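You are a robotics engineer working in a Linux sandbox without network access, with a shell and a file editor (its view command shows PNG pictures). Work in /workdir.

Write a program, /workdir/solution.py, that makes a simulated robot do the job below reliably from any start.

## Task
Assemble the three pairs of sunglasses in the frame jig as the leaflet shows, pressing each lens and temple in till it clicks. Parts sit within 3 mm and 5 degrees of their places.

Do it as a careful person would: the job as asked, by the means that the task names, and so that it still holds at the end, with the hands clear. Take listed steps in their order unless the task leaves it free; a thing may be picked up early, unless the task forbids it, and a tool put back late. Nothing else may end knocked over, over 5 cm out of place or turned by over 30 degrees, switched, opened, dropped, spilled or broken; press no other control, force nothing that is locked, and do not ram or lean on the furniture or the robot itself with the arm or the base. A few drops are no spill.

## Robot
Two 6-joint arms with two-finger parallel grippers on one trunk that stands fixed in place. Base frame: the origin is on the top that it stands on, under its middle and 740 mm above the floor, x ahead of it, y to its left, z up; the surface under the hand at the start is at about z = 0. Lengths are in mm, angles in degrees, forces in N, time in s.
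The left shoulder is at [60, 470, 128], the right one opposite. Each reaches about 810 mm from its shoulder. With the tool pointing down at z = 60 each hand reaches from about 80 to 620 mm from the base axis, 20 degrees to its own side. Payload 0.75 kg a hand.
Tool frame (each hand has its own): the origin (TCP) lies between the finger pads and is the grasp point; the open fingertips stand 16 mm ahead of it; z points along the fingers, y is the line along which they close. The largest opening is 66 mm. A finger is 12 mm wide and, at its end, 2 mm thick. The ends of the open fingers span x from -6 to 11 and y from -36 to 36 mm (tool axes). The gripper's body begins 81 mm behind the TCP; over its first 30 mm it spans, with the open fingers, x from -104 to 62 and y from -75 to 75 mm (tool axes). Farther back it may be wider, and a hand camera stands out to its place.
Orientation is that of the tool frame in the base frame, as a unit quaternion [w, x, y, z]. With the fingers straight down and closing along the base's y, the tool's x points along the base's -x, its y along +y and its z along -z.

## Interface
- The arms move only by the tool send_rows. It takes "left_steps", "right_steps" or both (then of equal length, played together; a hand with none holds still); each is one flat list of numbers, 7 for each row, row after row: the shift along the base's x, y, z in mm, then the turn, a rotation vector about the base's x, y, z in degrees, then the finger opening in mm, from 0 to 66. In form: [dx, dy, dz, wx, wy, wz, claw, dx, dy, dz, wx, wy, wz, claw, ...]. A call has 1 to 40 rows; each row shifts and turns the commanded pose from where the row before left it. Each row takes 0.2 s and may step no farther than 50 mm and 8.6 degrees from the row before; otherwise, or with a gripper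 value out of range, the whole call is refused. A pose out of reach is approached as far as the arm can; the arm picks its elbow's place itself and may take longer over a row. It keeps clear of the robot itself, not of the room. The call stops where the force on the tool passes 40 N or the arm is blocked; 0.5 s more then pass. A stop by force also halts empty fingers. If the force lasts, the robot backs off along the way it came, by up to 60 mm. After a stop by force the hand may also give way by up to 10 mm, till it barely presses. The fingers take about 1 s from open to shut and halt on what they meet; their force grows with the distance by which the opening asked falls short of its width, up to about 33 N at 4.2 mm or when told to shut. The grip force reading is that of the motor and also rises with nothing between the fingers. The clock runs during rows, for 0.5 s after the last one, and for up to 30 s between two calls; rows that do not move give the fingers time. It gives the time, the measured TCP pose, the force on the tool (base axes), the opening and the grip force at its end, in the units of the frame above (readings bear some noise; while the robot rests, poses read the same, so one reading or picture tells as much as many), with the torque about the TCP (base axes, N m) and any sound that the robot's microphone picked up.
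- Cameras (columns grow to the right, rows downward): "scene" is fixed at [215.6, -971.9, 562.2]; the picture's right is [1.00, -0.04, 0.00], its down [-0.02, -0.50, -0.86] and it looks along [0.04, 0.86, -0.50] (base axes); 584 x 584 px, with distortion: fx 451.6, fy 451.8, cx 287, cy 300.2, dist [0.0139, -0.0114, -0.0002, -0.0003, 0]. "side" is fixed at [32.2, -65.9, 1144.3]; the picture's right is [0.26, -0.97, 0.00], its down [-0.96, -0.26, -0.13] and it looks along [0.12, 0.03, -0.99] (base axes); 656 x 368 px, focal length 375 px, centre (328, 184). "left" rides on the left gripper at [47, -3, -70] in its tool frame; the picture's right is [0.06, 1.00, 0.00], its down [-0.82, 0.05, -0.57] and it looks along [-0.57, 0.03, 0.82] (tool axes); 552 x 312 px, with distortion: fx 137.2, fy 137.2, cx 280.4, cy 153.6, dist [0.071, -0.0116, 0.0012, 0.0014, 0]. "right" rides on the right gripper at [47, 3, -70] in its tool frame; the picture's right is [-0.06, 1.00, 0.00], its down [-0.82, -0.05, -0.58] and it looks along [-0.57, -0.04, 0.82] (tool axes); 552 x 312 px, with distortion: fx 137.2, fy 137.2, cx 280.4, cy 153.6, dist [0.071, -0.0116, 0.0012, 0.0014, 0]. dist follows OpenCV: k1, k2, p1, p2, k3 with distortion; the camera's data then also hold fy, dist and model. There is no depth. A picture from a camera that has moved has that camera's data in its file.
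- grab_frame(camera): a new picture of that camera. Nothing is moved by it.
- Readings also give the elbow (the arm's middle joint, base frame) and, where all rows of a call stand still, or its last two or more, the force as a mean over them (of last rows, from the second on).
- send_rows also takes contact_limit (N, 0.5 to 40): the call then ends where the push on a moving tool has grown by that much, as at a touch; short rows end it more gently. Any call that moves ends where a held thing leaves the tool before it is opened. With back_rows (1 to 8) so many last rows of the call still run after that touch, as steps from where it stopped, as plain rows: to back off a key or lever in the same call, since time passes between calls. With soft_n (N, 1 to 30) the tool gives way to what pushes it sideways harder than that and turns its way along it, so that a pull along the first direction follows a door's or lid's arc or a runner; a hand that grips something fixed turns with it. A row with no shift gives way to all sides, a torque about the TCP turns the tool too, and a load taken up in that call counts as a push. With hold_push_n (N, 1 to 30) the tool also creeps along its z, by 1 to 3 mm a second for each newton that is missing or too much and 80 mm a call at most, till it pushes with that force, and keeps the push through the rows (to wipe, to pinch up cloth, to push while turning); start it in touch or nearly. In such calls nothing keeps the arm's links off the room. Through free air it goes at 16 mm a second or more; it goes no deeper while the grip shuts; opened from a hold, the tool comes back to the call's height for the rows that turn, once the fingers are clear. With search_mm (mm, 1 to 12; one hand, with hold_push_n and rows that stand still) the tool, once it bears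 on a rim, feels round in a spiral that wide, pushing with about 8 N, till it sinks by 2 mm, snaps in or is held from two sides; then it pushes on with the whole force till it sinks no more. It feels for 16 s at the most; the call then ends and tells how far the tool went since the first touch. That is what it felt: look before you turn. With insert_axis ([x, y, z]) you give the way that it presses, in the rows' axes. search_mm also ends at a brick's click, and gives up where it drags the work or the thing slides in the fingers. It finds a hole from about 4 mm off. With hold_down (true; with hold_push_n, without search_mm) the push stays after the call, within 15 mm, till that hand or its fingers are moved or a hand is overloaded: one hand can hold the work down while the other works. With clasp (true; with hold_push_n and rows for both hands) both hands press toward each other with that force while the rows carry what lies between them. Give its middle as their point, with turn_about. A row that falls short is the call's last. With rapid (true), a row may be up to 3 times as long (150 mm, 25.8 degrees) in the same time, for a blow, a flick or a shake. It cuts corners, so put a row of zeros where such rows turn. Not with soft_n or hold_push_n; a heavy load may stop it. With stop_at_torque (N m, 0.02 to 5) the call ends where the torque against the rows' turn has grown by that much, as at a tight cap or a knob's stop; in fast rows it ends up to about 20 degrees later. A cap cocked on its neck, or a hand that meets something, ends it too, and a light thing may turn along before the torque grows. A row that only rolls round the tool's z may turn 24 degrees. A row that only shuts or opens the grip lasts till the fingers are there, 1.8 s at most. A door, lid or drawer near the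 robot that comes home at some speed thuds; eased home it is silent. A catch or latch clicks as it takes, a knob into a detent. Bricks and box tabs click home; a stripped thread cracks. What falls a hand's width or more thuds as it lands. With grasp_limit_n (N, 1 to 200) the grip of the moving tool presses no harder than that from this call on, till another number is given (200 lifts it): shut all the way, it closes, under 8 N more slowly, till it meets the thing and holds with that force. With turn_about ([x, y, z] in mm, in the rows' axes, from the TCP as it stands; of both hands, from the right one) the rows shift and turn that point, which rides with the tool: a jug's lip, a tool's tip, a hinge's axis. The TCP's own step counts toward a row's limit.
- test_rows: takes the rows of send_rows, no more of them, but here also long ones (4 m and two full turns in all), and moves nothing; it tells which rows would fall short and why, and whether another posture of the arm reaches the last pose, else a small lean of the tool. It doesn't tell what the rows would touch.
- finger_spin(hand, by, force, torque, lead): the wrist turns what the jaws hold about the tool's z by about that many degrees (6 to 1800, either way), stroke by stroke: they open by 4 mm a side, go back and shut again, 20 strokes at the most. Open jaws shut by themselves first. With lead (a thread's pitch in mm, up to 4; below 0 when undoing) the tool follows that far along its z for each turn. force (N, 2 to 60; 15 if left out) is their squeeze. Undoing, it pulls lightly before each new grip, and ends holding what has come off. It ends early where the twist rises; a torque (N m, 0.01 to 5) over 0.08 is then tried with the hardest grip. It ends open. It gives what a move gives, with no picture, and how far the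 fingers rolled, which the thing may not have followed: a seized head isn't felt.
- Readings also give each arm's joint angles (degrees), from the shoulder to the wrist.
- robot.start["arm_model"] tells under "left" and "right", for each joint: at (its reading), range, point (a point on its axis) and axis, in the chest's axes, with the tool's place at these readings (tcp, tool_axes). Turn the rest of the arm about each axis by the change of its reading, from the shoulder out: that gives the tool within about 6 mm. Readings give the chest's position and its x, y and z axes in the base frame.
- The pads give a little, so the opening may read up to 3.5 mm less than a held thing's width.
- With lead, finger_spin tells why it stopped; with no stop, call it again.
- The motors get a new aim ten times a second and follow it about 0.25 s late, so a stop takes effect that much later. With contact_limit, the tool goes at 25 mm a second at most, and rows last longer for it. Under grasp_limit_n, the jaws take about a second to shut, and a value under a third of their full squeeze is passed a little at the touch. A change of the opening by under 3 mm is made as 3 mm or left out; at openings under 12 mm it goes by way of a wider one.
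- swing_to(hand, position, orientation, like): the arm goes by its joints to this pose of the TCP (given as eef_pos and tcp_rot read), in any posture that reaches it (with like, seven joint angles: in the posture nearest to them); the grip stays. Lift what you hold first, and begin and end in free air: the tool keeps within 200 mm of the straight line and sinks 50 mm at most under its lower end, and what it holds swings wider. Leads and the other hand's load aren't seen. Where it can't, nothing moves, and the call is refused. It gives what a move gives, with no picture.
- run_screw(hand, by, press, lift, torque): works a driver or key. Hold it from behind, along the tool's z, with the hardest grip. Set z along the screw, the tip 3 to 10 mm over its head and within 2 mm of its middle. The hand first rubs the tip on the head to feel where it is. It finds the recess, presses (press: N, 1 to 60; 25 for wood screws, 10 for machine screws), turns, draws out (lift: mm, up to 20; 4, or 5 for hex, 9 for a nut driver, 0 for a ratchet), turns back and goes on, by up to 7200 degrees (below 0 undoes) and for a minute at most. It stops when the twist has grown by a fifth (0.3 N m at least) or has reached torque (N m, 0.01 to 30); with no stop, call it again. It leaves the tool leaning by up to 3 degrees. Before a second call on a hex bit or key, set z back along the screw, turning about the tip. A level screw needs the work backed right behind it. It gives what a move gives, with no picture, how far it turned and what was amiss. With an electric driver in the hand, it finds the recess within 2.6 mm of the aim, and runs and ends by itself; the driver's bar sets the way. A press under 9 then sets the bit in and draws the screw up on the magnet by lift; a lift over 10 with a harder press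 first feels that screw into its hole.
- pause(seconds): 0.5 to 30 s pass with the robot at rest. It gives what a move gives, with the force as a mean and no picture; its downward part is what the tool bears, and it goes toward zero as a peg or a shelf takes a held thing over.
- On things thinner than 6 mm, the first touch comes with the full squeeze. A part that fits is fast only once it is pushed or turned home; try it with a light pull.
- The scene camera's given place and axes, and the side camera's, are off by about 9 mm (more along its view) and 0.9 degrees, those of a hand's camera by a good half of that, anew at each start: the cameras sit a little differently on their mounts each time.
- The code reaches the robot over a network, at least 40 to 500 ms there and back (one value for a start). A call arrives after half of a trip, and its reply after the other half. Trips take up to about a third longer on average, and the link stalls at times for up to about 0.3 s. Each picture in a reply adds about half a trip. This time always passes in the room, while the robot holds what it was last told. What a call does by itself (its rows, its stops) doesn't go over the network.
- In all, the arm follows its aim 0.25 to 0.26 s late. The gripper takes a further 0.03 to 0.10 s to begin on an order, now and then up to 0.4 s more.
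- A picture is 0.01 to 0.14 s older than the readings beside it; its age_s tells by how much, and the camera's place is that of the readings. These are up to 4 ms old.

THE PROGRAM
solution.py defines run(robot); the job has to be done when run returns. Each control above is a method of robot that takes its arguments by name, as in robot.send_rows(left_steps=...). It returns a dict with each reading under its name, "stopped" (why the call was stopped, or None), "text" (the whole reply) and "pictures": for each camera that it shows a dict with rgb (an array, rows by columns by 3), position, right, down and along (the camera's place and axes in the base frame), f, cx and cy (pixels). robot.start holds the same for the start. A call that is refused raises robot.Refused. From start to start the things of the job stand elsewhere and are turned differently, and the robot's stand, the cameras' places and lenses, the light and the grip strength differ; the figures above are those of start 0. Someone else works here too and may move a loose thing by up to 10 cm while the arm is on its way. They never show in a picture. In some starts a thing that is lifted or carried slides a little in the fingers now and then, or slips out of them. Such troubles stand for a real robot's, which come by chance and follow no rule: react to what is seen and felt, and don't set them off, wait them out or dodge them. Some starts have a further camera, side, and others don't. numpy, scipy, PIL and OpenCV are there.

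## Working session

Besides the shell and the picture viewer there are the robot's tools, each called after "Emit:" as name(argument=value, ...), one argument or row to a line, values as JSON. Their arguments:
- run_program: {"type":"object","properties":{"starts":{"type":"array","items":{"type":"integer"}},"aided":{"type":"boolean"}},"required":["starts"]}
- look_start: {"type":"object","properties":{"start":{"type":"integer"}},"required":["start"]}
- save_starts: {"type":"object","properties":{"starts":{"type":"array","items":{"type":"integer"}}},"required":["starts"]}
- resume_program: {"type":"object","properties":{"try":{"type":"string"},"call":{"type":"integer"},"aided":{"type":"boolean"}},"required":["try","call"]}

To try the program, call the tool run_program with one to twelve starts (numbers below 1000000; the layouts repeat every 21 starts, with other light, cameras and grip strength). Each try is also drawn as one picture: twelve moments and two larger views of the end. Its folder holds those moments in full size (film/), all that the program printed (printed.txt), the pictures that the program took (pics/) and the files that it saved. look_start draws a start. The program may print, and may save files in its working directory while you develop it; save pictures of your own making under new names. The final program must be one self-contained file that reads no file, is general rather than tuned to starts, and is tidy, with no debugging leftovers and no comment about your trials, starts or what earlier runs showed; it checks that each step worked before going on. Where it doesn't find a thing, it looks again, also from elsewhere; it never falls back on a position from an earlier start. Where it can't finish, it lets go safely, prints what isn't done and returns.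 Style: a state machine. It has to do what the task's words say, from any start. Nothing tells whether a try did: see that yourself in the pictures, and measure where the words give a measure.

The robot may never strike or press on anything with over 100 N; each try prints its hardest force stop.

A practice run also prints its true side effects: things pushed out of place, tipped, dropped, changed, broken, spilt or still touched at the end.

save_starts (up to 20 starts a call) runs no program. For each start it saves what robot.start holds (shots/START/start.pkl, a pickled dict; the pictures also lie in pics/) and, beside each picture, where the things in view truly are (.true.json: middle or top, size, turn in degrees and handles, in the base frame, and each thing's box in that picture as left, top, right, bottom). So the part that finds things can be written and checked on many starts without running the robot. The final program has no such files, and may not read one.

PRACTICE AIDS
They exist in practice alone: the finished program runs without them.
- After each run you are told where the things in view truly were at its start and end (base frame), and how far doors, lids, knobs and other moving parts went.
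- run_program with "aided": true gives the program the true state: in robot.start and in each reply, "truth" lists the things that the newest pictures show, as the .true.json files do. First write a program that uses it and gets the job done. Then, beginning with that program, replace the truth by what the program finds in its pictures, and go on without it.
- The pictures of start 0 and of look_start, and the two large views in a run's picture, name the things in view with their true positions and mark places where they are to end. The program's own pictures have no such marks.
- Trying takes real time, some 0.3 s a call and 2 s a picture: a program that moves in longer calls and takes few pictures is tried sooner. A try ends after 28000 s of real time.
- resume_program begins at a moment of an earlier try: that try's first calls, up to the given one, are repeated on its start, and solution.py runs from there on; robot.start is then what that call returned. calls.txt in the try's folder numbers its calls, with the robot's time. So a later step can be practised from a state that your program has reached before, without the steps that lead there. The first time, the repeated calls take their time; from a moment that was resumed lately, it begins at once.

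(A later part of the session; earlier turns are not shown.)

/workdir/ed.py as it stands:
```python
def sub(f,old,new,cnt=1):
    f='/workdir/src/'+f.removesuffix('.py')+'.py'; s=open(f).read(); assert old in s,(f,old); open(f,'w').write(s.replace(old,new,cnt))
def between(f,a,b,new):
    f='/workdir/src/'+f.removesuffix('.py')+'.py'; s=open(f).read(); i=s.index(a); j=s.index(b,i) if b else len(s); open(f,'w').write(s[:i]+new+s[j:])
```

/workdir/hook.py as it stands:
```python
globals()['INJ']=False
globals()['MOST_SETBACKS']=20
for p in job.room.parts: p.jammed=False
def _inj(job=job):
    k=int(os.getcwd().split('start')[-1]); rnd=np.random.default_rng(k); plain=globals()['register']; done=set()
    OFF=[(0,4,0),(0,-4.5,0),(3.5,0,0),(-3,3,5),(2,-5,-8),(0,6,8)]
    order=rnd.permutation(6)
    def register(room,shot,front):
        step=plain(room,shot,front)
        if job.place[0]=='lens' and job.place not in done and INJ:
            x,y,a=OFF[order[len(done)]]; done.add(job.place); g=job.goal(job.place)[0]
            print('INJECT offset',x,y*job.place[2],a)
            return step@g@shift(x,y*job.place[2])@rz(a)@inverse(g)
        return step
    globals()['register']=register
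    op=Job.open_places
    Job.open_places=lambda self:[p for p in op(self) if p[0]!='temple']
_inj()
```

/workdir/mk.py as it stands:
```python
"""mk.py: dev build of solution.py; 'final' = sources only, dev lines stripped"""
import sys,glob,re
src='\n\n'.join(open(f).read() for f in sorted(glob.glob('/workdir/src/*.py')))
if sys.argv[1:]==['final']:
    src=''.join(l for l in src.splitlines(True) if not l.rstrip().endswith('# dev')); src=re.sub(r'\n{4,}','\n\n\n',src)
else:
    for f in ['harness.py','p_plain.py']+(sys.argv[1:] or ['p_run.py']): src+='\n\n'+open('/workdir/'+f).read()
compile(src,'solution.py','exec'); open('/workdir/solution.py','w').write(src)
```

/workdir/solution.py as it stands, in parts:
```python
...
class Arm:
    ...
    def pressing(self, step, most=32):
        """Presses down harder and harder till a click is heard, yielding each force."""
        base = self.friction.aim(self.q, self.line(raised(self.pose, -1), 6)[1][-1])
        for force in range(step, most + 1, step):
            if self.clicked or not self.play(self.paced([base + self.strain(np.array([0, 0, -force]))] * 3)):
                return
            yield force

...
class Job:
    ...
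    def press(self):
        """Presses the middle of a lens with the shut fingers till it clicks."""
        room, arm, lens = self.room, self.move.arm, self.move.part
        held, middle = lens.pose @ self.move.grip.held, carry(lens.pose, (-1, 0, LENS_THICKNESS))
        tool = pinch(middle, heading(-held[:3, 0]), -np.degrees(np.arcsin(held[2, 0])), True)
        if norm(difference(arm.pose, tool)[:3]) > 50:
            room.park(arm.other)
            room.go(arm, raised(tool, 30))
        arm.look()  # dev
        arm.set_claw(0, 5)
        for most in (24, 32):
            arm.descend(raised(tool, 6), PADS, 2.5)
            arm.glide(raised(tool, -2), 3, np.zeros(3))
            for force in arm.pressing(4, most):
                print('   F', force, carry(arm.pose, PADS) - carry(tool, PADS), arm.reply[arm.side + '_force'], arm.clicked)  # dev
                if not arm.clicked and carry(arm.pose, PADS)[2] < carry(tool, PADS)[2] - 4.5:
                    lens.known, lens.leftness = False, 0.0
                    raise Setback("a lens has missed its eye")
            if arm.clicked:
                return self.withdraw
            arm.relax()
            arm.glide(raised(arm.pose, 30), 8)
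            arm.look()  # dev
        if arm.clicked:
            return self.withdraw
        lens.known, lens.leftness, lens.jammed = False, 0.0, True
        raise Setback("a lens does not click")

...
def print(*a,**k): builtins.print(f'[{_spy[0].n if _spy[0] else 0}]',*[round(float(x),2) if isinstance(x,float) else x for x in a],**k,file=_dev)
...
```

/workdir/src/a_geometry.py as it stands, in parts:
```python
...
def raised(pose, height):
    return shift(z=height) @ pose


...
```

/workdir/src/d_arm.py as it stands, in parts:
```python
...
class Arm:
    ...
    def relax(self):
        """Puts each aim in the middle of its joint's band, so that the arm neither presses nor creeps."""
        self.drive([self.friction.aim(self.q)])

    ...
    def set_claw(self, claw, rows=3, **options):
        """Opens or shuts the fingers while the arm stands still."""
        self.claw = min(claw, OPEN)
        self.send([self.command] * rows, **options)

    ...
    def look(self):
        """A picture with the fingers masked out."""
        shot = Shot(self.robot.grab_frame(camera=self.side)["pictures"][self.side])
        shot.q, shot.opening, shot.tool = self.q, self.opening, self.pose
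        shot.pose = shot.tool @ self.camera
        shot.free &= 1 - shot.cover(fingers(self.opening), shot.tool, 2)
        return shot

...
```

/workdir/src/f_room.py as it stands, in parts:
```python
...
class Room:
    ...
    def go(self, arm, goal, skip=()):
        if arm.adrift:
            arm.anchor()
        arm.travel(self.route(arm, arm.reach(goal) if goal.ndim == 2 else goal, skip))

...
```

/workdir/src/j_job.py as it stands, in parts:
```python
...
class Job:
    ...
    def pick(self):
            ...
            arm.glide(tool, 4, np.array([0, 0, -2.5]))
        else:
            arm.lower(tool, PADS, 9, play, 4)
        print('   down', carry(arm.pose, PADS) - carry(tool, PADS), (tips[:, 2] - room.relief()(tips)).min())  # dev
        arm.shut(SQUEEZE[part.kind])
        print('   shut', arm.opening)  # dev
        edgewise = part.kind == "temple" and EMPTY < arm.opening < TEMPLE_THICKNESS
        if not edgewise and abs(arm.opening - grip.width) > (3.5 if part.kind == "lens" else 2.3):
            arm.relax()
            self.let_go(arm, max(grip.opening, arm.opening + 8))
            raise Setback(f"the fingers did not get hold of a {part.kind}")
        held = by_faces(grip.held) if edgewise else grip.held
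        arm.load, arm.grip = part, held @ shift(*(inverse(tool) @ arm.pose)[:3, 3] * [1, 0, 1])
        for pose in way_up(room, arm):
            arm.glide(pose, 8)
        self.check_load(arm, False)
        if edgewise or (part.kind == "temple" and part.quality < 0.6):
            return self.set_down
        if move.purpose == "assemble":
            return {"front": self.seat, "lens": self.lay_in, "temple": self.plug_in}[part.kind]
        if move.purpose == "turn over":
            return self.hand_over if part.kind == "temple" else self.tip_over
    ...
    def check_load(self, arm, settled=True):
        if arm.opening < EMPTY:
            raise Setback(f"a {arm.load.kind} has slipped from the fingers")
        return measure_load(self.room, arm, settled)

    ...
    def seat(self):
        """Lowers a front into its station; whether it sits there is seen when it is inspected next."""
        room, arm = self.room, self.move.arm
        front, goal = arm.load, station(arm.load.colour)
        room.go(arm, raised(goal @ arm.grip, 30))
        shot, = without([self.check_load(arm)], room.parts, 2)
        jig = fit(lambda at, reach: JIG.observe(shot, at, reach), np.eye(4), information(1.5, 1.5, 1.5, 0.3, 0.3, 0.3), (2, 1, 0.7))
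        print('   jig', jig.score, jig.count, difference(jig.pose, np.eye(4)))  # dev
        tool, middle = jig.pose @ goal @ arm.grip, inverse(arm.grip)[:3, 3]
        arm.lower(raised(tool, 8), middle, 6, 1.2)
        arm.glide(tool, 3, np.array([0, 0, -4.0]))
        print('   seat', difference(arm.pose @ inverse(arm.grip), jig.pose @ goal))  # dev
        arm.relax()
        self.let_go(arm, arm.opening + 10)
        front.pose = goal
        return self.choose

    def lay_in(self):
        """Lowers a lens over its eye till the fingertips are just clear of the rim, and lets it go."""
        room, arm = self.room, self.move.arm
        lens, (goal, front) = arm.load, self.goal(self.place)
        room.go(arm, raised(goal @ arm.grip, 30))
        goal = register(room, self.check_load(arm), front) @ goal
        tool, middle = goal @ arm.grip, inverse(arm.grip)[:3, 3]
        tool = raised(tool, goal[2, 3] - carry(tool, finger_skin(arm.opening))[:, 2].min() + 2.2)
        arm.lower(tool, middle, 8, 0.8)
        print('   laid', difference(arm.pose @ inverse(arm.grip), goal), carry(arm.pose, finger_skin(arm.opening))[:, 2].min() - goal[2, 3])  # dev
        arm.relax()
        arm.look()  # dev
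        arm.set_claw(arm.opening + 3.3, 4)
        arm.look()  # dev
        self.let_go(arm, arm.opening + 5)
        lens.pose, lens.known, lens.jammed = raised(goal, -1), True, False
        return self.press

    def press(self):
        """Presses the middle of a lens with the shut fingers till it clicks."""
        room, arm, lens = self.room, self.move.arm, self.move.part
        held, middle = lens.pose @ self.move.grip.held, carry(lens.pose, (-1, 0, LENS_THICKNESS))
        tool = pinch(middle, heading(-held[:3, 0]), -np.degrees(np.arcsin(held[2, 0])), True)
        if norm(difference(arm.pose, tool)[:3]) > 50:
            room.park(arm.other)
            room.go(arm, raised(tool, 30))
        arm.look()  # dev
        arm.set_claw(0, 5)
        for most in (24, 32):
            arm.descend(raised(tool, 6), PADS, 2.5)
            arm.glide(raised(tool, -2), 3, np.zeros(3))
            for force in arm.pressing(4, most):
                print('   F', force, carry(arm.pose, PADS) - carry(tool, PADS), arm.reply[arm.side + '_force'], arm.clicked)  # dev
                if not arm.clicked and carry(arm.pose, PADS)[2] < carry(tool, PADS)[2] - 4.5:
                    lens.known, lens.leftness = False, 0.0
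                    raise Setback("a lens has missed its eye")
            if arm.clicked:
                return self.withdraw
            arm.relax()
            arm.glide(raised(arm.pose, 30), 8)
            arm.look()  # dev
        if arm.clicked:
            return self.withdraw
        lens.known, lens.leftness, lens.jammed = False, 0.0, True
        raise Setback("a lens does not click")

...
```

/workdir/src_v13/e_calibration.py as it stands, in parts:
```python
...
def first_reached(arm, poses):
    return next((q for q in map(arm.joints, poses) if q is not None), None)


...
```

```bash
cd /workdir && cp -r src src_v14 && cat > e23.py <<'EOF'
from ed import *
sub('j_job','''        room.go(arm, raised(goal @ arm.grip, 30))
        goal = register(room, self.check_load(arm), front) @ goal
''','''        clear_of_rim = first_reached(arm, [raised(goal @ arm.grip, height) for height in (70, 55)])
        if clear_of_rim is not None:
            room.go(arm, clear_of_rim)
            self.check_load(arm)
        room.go(arm, raised(goal @ arm.grip, 30))
        goal = register(room, self.check_load(arm), front) @ goal
''')
sub('j_job','''  # dev
        arm.relax()
        arm.look()  # dev
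        arm.set_claw(arm.opening + 3.3, 4)
        arm.look()  # dev
''','''  # dev
        arm.set_claw(arm.opening + 3.3, 4)
''')
sub('j_job','''        arm.look()  # dev
        arm.set_claw(0, 5)''','''        arm.set_claw(0, 5)''')
EOF
python e23.py && grep -n "def first_reached" -A4 src/*.py; echo "globals()['MOST_SETBACKS']=20" > hook.py; ls snap.txt; python mk.py; cat src/e_calibration.py | sed -n 1,100p
```

```text
src/e_calibration.py:48:def first_reached(arm, poses):
src/e_calibration.py-49-    return next((q for q in map(arm.joints, poses) if q is not None), None)
src/e_calibration.py-50-
src/e_calibration.py-51-
src/e_calibration.py-52-def first_sighting(room, arm):
# ---------------------------------------------------------------- calibration on the fingers and the jig

def in_tool_frame(arm, shot):
    bare = copy.copy(shot)
    bare.pose, bare.free = arm.read_camera, whole(shot.rgb)
    return bare


def calibrate_camera(arm, shots):
    """Finds where the camera truly sits on the hand."""
    shots = [in_tool_frame(arm, shot) for shot in shots]
    found = fit_fingers(shots, find_fingers(shots[0], shots[0].opening))
    if found.score > 0.6:
        arm.camera = inverse(found.pose) @ arm.read_camera
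    return found.score > 0.6


def sighting(shot, found):
    """What a fit of the jig tells: the joints, the jig's pose before the camera, and its weight."""
    spread = np.linalg.inv(found.certainty + 1e-6 * np.eye(6)) + np.diag([0.15, 0.15, 0.15, 0.04, 0.04, 0.04]) ** 2
    axes = np.kron(np.eye(2), found.pose[:3, :3])
    return shot.q, inverse(shot.pose) @ found.pose, np.linalg.cholesky(np.linalg.inv(spread)).T @ axes


def calibrate_joints(arm, sightings):
    """Finds the arm's place beside the jig and the zero of its joints."""
    q, seen, _ = sightings[0]
    first = forward(arm.shoulder, q) @ arm.camera @ seen
    spreads = np.array([50, 50, 1.0, 20, 0.4, 0.6, 3.0, 2.0, 4.0])

    def mount(x):
        return inverse(shift(first[0, 3] + x[0], first[1, 3] + x[1], x[2]) @ rz(heading(first[:3, 0]) + x[3]))

    def misses(x):
        jigs = [mount(x) @ forward(arm.shoulder, q + np.r_[0, x[4:]]) @ arm.camera @ seen for q, seen, _ in sightings]
        return np.concatenate([s[2] @ difference(jig, np.eye(4)) for s, jig in zip(sightings, jigs)] + [x / spreads])

    x = least_squares(misses, np.zeros(9), loss="soft_l1", f_scale=2.0).x
    arm.mount, arm.offsets = mount(x), np.r_[0, x[4:]]
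    return np.sqrt(np.mean(misses(x) ** 2))


CALIBRATION_VIEWS = [  # point on the jig, distance, yaw, tilt, lean and finger opening, for the right arm
    ((0, 0, 12), 210, 110, 18, 0, 45), ((-20, 20, 12), 200, 90, 58, 0, 25), ((20, 0, 12), 200, 45, 35, 0, 66),
    ((0, -20, 12), 200, -10, 30, 0, 35), ((-50, -30, 12), 190, 10, 0, -12, 15), ((-20, 0, 12), 170, 70, 10, 0, 66)]


def first_reached(arm, poses):
    return next((q for q in map(arm.joints, poses) if q is not None), None)


def first_sighting(room, arm):
    """Looks for the jig from high up, at one place after another."""
    for x, y, yaw in ((0, 0, 60), (-20, -90, 45), (-20, 90, 75), (-80, 0, 20)):
        q = arm.joints(arm.viewpoint((x, y, 0), 330, -arm.sign * yaw, 12))
        if q is not None:
            room.go(arm, q)
            shot = arm.look()
            found = find_jig(shot)
            if found.score > 0.5 and found.count > 150:
                return shot, found
    raise Setback("the jig is not to be seen")


def calibrate(room, arm):
    """Measures the camera's place against the fingers, and the arm's against the jig."""
    arm.claw = OPEN
    shots = [arm.look()]
    calibrate_camera(arm, shots)
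    shot, found = first_sighting(room, arm)
    seen = [(shot, found)]
    calibrate_joints(arm, [sighting(shot, found)])
    for target, distance, yaw, tilt, lean, claw in CALIBRATION_VIEWS:
        mirror = -arm.sign
        q = first_reached(arm, [arm.viewpoint(np.subtract(target, (0.6 * nearer, nearer, 0)) * (1, mirror, 1), distance,
                                          mirror * yaw, tilt + 0.15 * nearer, mirror * lean) for nearer in (0, 30, 60, 90)])
        if q is None:
            continue
        arm.claw = claw
        room.go(arm, q)
        shot = arm.look()
        shots.append(shot)
        found = fit_jig(shot, np.eye(4))
        if len(seen) < 3 and found.score < 0.6:
            found = max(found, find_jig(shot), key=lambda each: each.score * (norm(each.pose[:3, 3]) < 45))
        if found.score > 0.5:
            seen.append((shot, found))
            calibrate_joints(arm, [sighting(*pair) for pair in seen])
    if not calibrate_camera(arm, shots) or len(seen) < 4 or calibrate_joints(arm, [sighting(*pair) for pair in seen]) > 5:
        raise Setback(f"the {arm.side} arm's measures of the jig do not agree")
    print("calibrated", arm.side, len(seen), calibrate_joints(arm, [sighting(*pair) for pair in seen]), arm.offsets, difference(inverse(arm.mount), np.eye(4)), [round(f.score, 2) for _, f in seen])  # devls: cannot access 'snap.txt': No such file or directory
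```

```bash
cd /workdir && python - <<'EOF'
from ed import *
sub('j_job',"for force in arm.pressing(4, most):\n                print('   F', force,","for _ in arm.pressing(4, most):\n                print('   F', _,")
EOF
python mk.py final && wc solution.py && (python -m pyflakes solution.py 2>&1 | head); grep -n "dev\b\|print(" solution.py; awk 'length>140' solution.py | wc -l; sed -n 1,150p solution.py
```

```text
  2233  13717 110345 solution.py
python3.13: No module named pyflakes
2212:                print(f"The {arm.side} hand could not be taken away: {trouble}.")
2214:        print("Not done: " + ", ".join(missing) + "." if missing else "All three pairs are assembled.")
2216:            print("Setbacks on the way: " + "; ".join(map(str, self.setbacks)) + ".")
1
import copy
import itertools

import cv2
import numpy as np
from scipy.optimize import least_squares, linear_sum_assignment
from scipy.sparse.csgraph import dijkstra
from scipy.spatial import cKDTree
from scipy.spatial.transform import Rotation


# ---------------------------------------------------------------- poses (mm, degrees)

def frame(rotation=np.eye(3), position=(0, 0, 0)):
    pose = np.eye(4)
    pose[:3, :3], pose[:3, 3] = rotation, position
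    return pose


def shift(x=0.0, y=0.0, z=0.0):
    return frame(position=(x, y, z))


def turn(axis, angle):
    c, s = np.cos(np.radians(angle)), np.sin(np.radians(angle))
    j, k = (axis + 1) % 3, (axis + 2) % 3
    pose = np.eye(4)
    pose[j, j], pose[j, k], pose[k, j], pose[k, k] = c, -s, s, c
    return pose


def rx(angle):
    return turn(0, angle)


def ry(angle):
    return turn(1, angle)


def rz(angle):
    return turn(2, angle)


def raised(pose, height):
    return shift(z=height) @ pose


def inverse(pose):
    return frame(pose[:3, :3].T, -pose[:3, :3].T @ pose[:3, 3])


def carry(pose, points):
    return np.asarray(points, float) @ pose[:3, :3].T + pose[:3, 3]


def nudged(pose, step):
    """The pose shifted by step[:3] and turned by step[3:] about its own origin, in outer axes."""
    spin = cv2.Rodrigues(np.radians(np.asarray(step[3:6], float)))[0]
    return frame(spin @ pose[:3, :3], pose[:3, 3] + step[:3])


def difference(goal, pose):
    """The step with which nudged() takes pose to goal."""
    spin = Rotation.from_matrix(goal[:3, :3] @ pose[:3, :3].T).as_rotvec(degrees=True)
    return np.r_[goal[:3, 3] - pose[:3, 3], spin]


def heading(vector):
    return np.degrees(np.arctan2(vector[1], vector[0]))


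def norm(vectors):
    return np.linalg.norm(vectors, axis=-1)


def unit(vectors):
    return vectors / np.maximum(norm(vectors)[..., None], 1e-9)


def box(xs, ys, zs):
    return np.array(list(itertools.product(xs, ys, zs)), float)


def information(*spreads):
    return np.diag(1 / np.square(np.array(spreads, float)))


# ---------------------------------------------------------------- arm kinematics

UPPER_ARM, ELBOW_OFFSET, FOREARM, HAND = 300.0, 59.6, 300.0, 199.85
JOINT_LOW = np.array([-170, -98, 34, -165, 12, -168.0])
JOINT_HIGH = np.array([170, 66, 170, 165, 121, 168.0])
DOWN = ry(180)
FLANGE = ry(90)


def links(shoulder, q):
    """Frames at the elbow, the wrist and the tool."""
    elbow = frame(position=shoulder) @ rz(q[0]) @ ry(q[1]) @ shift(ELBOW_OFFSET, 0, UPPER_ARM)
    wrist = elbow @ ry(q[2] - 90) @ shift(FOREARM) @ rx(q[3]) @ ry(q[4]) @ rx(q[5])
    return elbow, wrist, wrist @ shift(HAND) @ FLANGE


def forward(shoulder, q):
    return links(shoulder, q)[2]


def backward(shoulder, pose):
    """Joint angles for a tool pose, elbow up and wrist bent down; None out of reach."""
    wrist = pose[:3, 3] - HAND * pose[:3, 2] - shoulder
    upper, span = np.hypot(UPPER_ARM, ELBOW_OFFSET), norm(wrist)
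    if not 20 < span < upper + FOREARM + 2:
        return None
    span = min(span, upper + FOREARM - 0.01)
    crank = np.degrees(np.arctan2(ELBOW_OFFSET, UPPER_ARM))
    at_shoulder = np.degrees(np.arccos((upper**2 + span**2 - FOREARM**2) / (2 * upper * span)))
    at_elbow = np.degrees(np.arccos((upper**2 + FOREARM**2 - span**2) / (2 * upper * FOREARM)))
    q1 = heading(wrist)
    q2 = heading([wrist[2], norm(wrist[:2])]) - at_shoulder - crank
    q3 = 180 - at_elbow + crank
    m = (rz(q1) @ ry(q2 + q3 - 90))[:3, :3].T @ pose[:3, :3] @ FLANGE[:3, :3].T
    q5 = np.degrees(np.arccos(np.clip(m[0, 0], -1, 1)))
    return np.array([q1, q2, q3, heading([-m[2, 0], m[1, 0]]), q5, heading([m[0, 2], m[0, 1]])])


def jacobian(shoulder, q):
    """Shift (mm) and turn (degrees) of the tool for a degree of each joint."""
    pose = forward(shoulder, q)
    return np.array([difference(forward(shoulder, q + 0.001 * step), pose) for step in np.eye(6)]).T / 0.001


def between(start, goal, count):
    """Poses evenly spaced on the straight way, the goal included."""
    step = difference(goal, start)
    return [nudged(start, step * k / count) for k in range(1, count + 1)]


def steps_needed(start, goal, length, angle):
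    step = difference(goal, start)
    return int(np.ceil(max(norm(step[:3]) / length, norm(step[3:]) / angle, 1e-6)))


# ---------------------------------------------------------------- shapes of the things

def oval(harmonics, angles):
    """Points of a closed curve given by the Fourier terms of its radius."""
    radius = harmonics[0] + sum(c * np.cos(k * angles) + s * np.sin(k * angles)
                                for k, (c, s) in enumerate(harmonics[1:], 1))
    return np.c_[radius * np.cos(angles), radius * np.sin(angles)]
```

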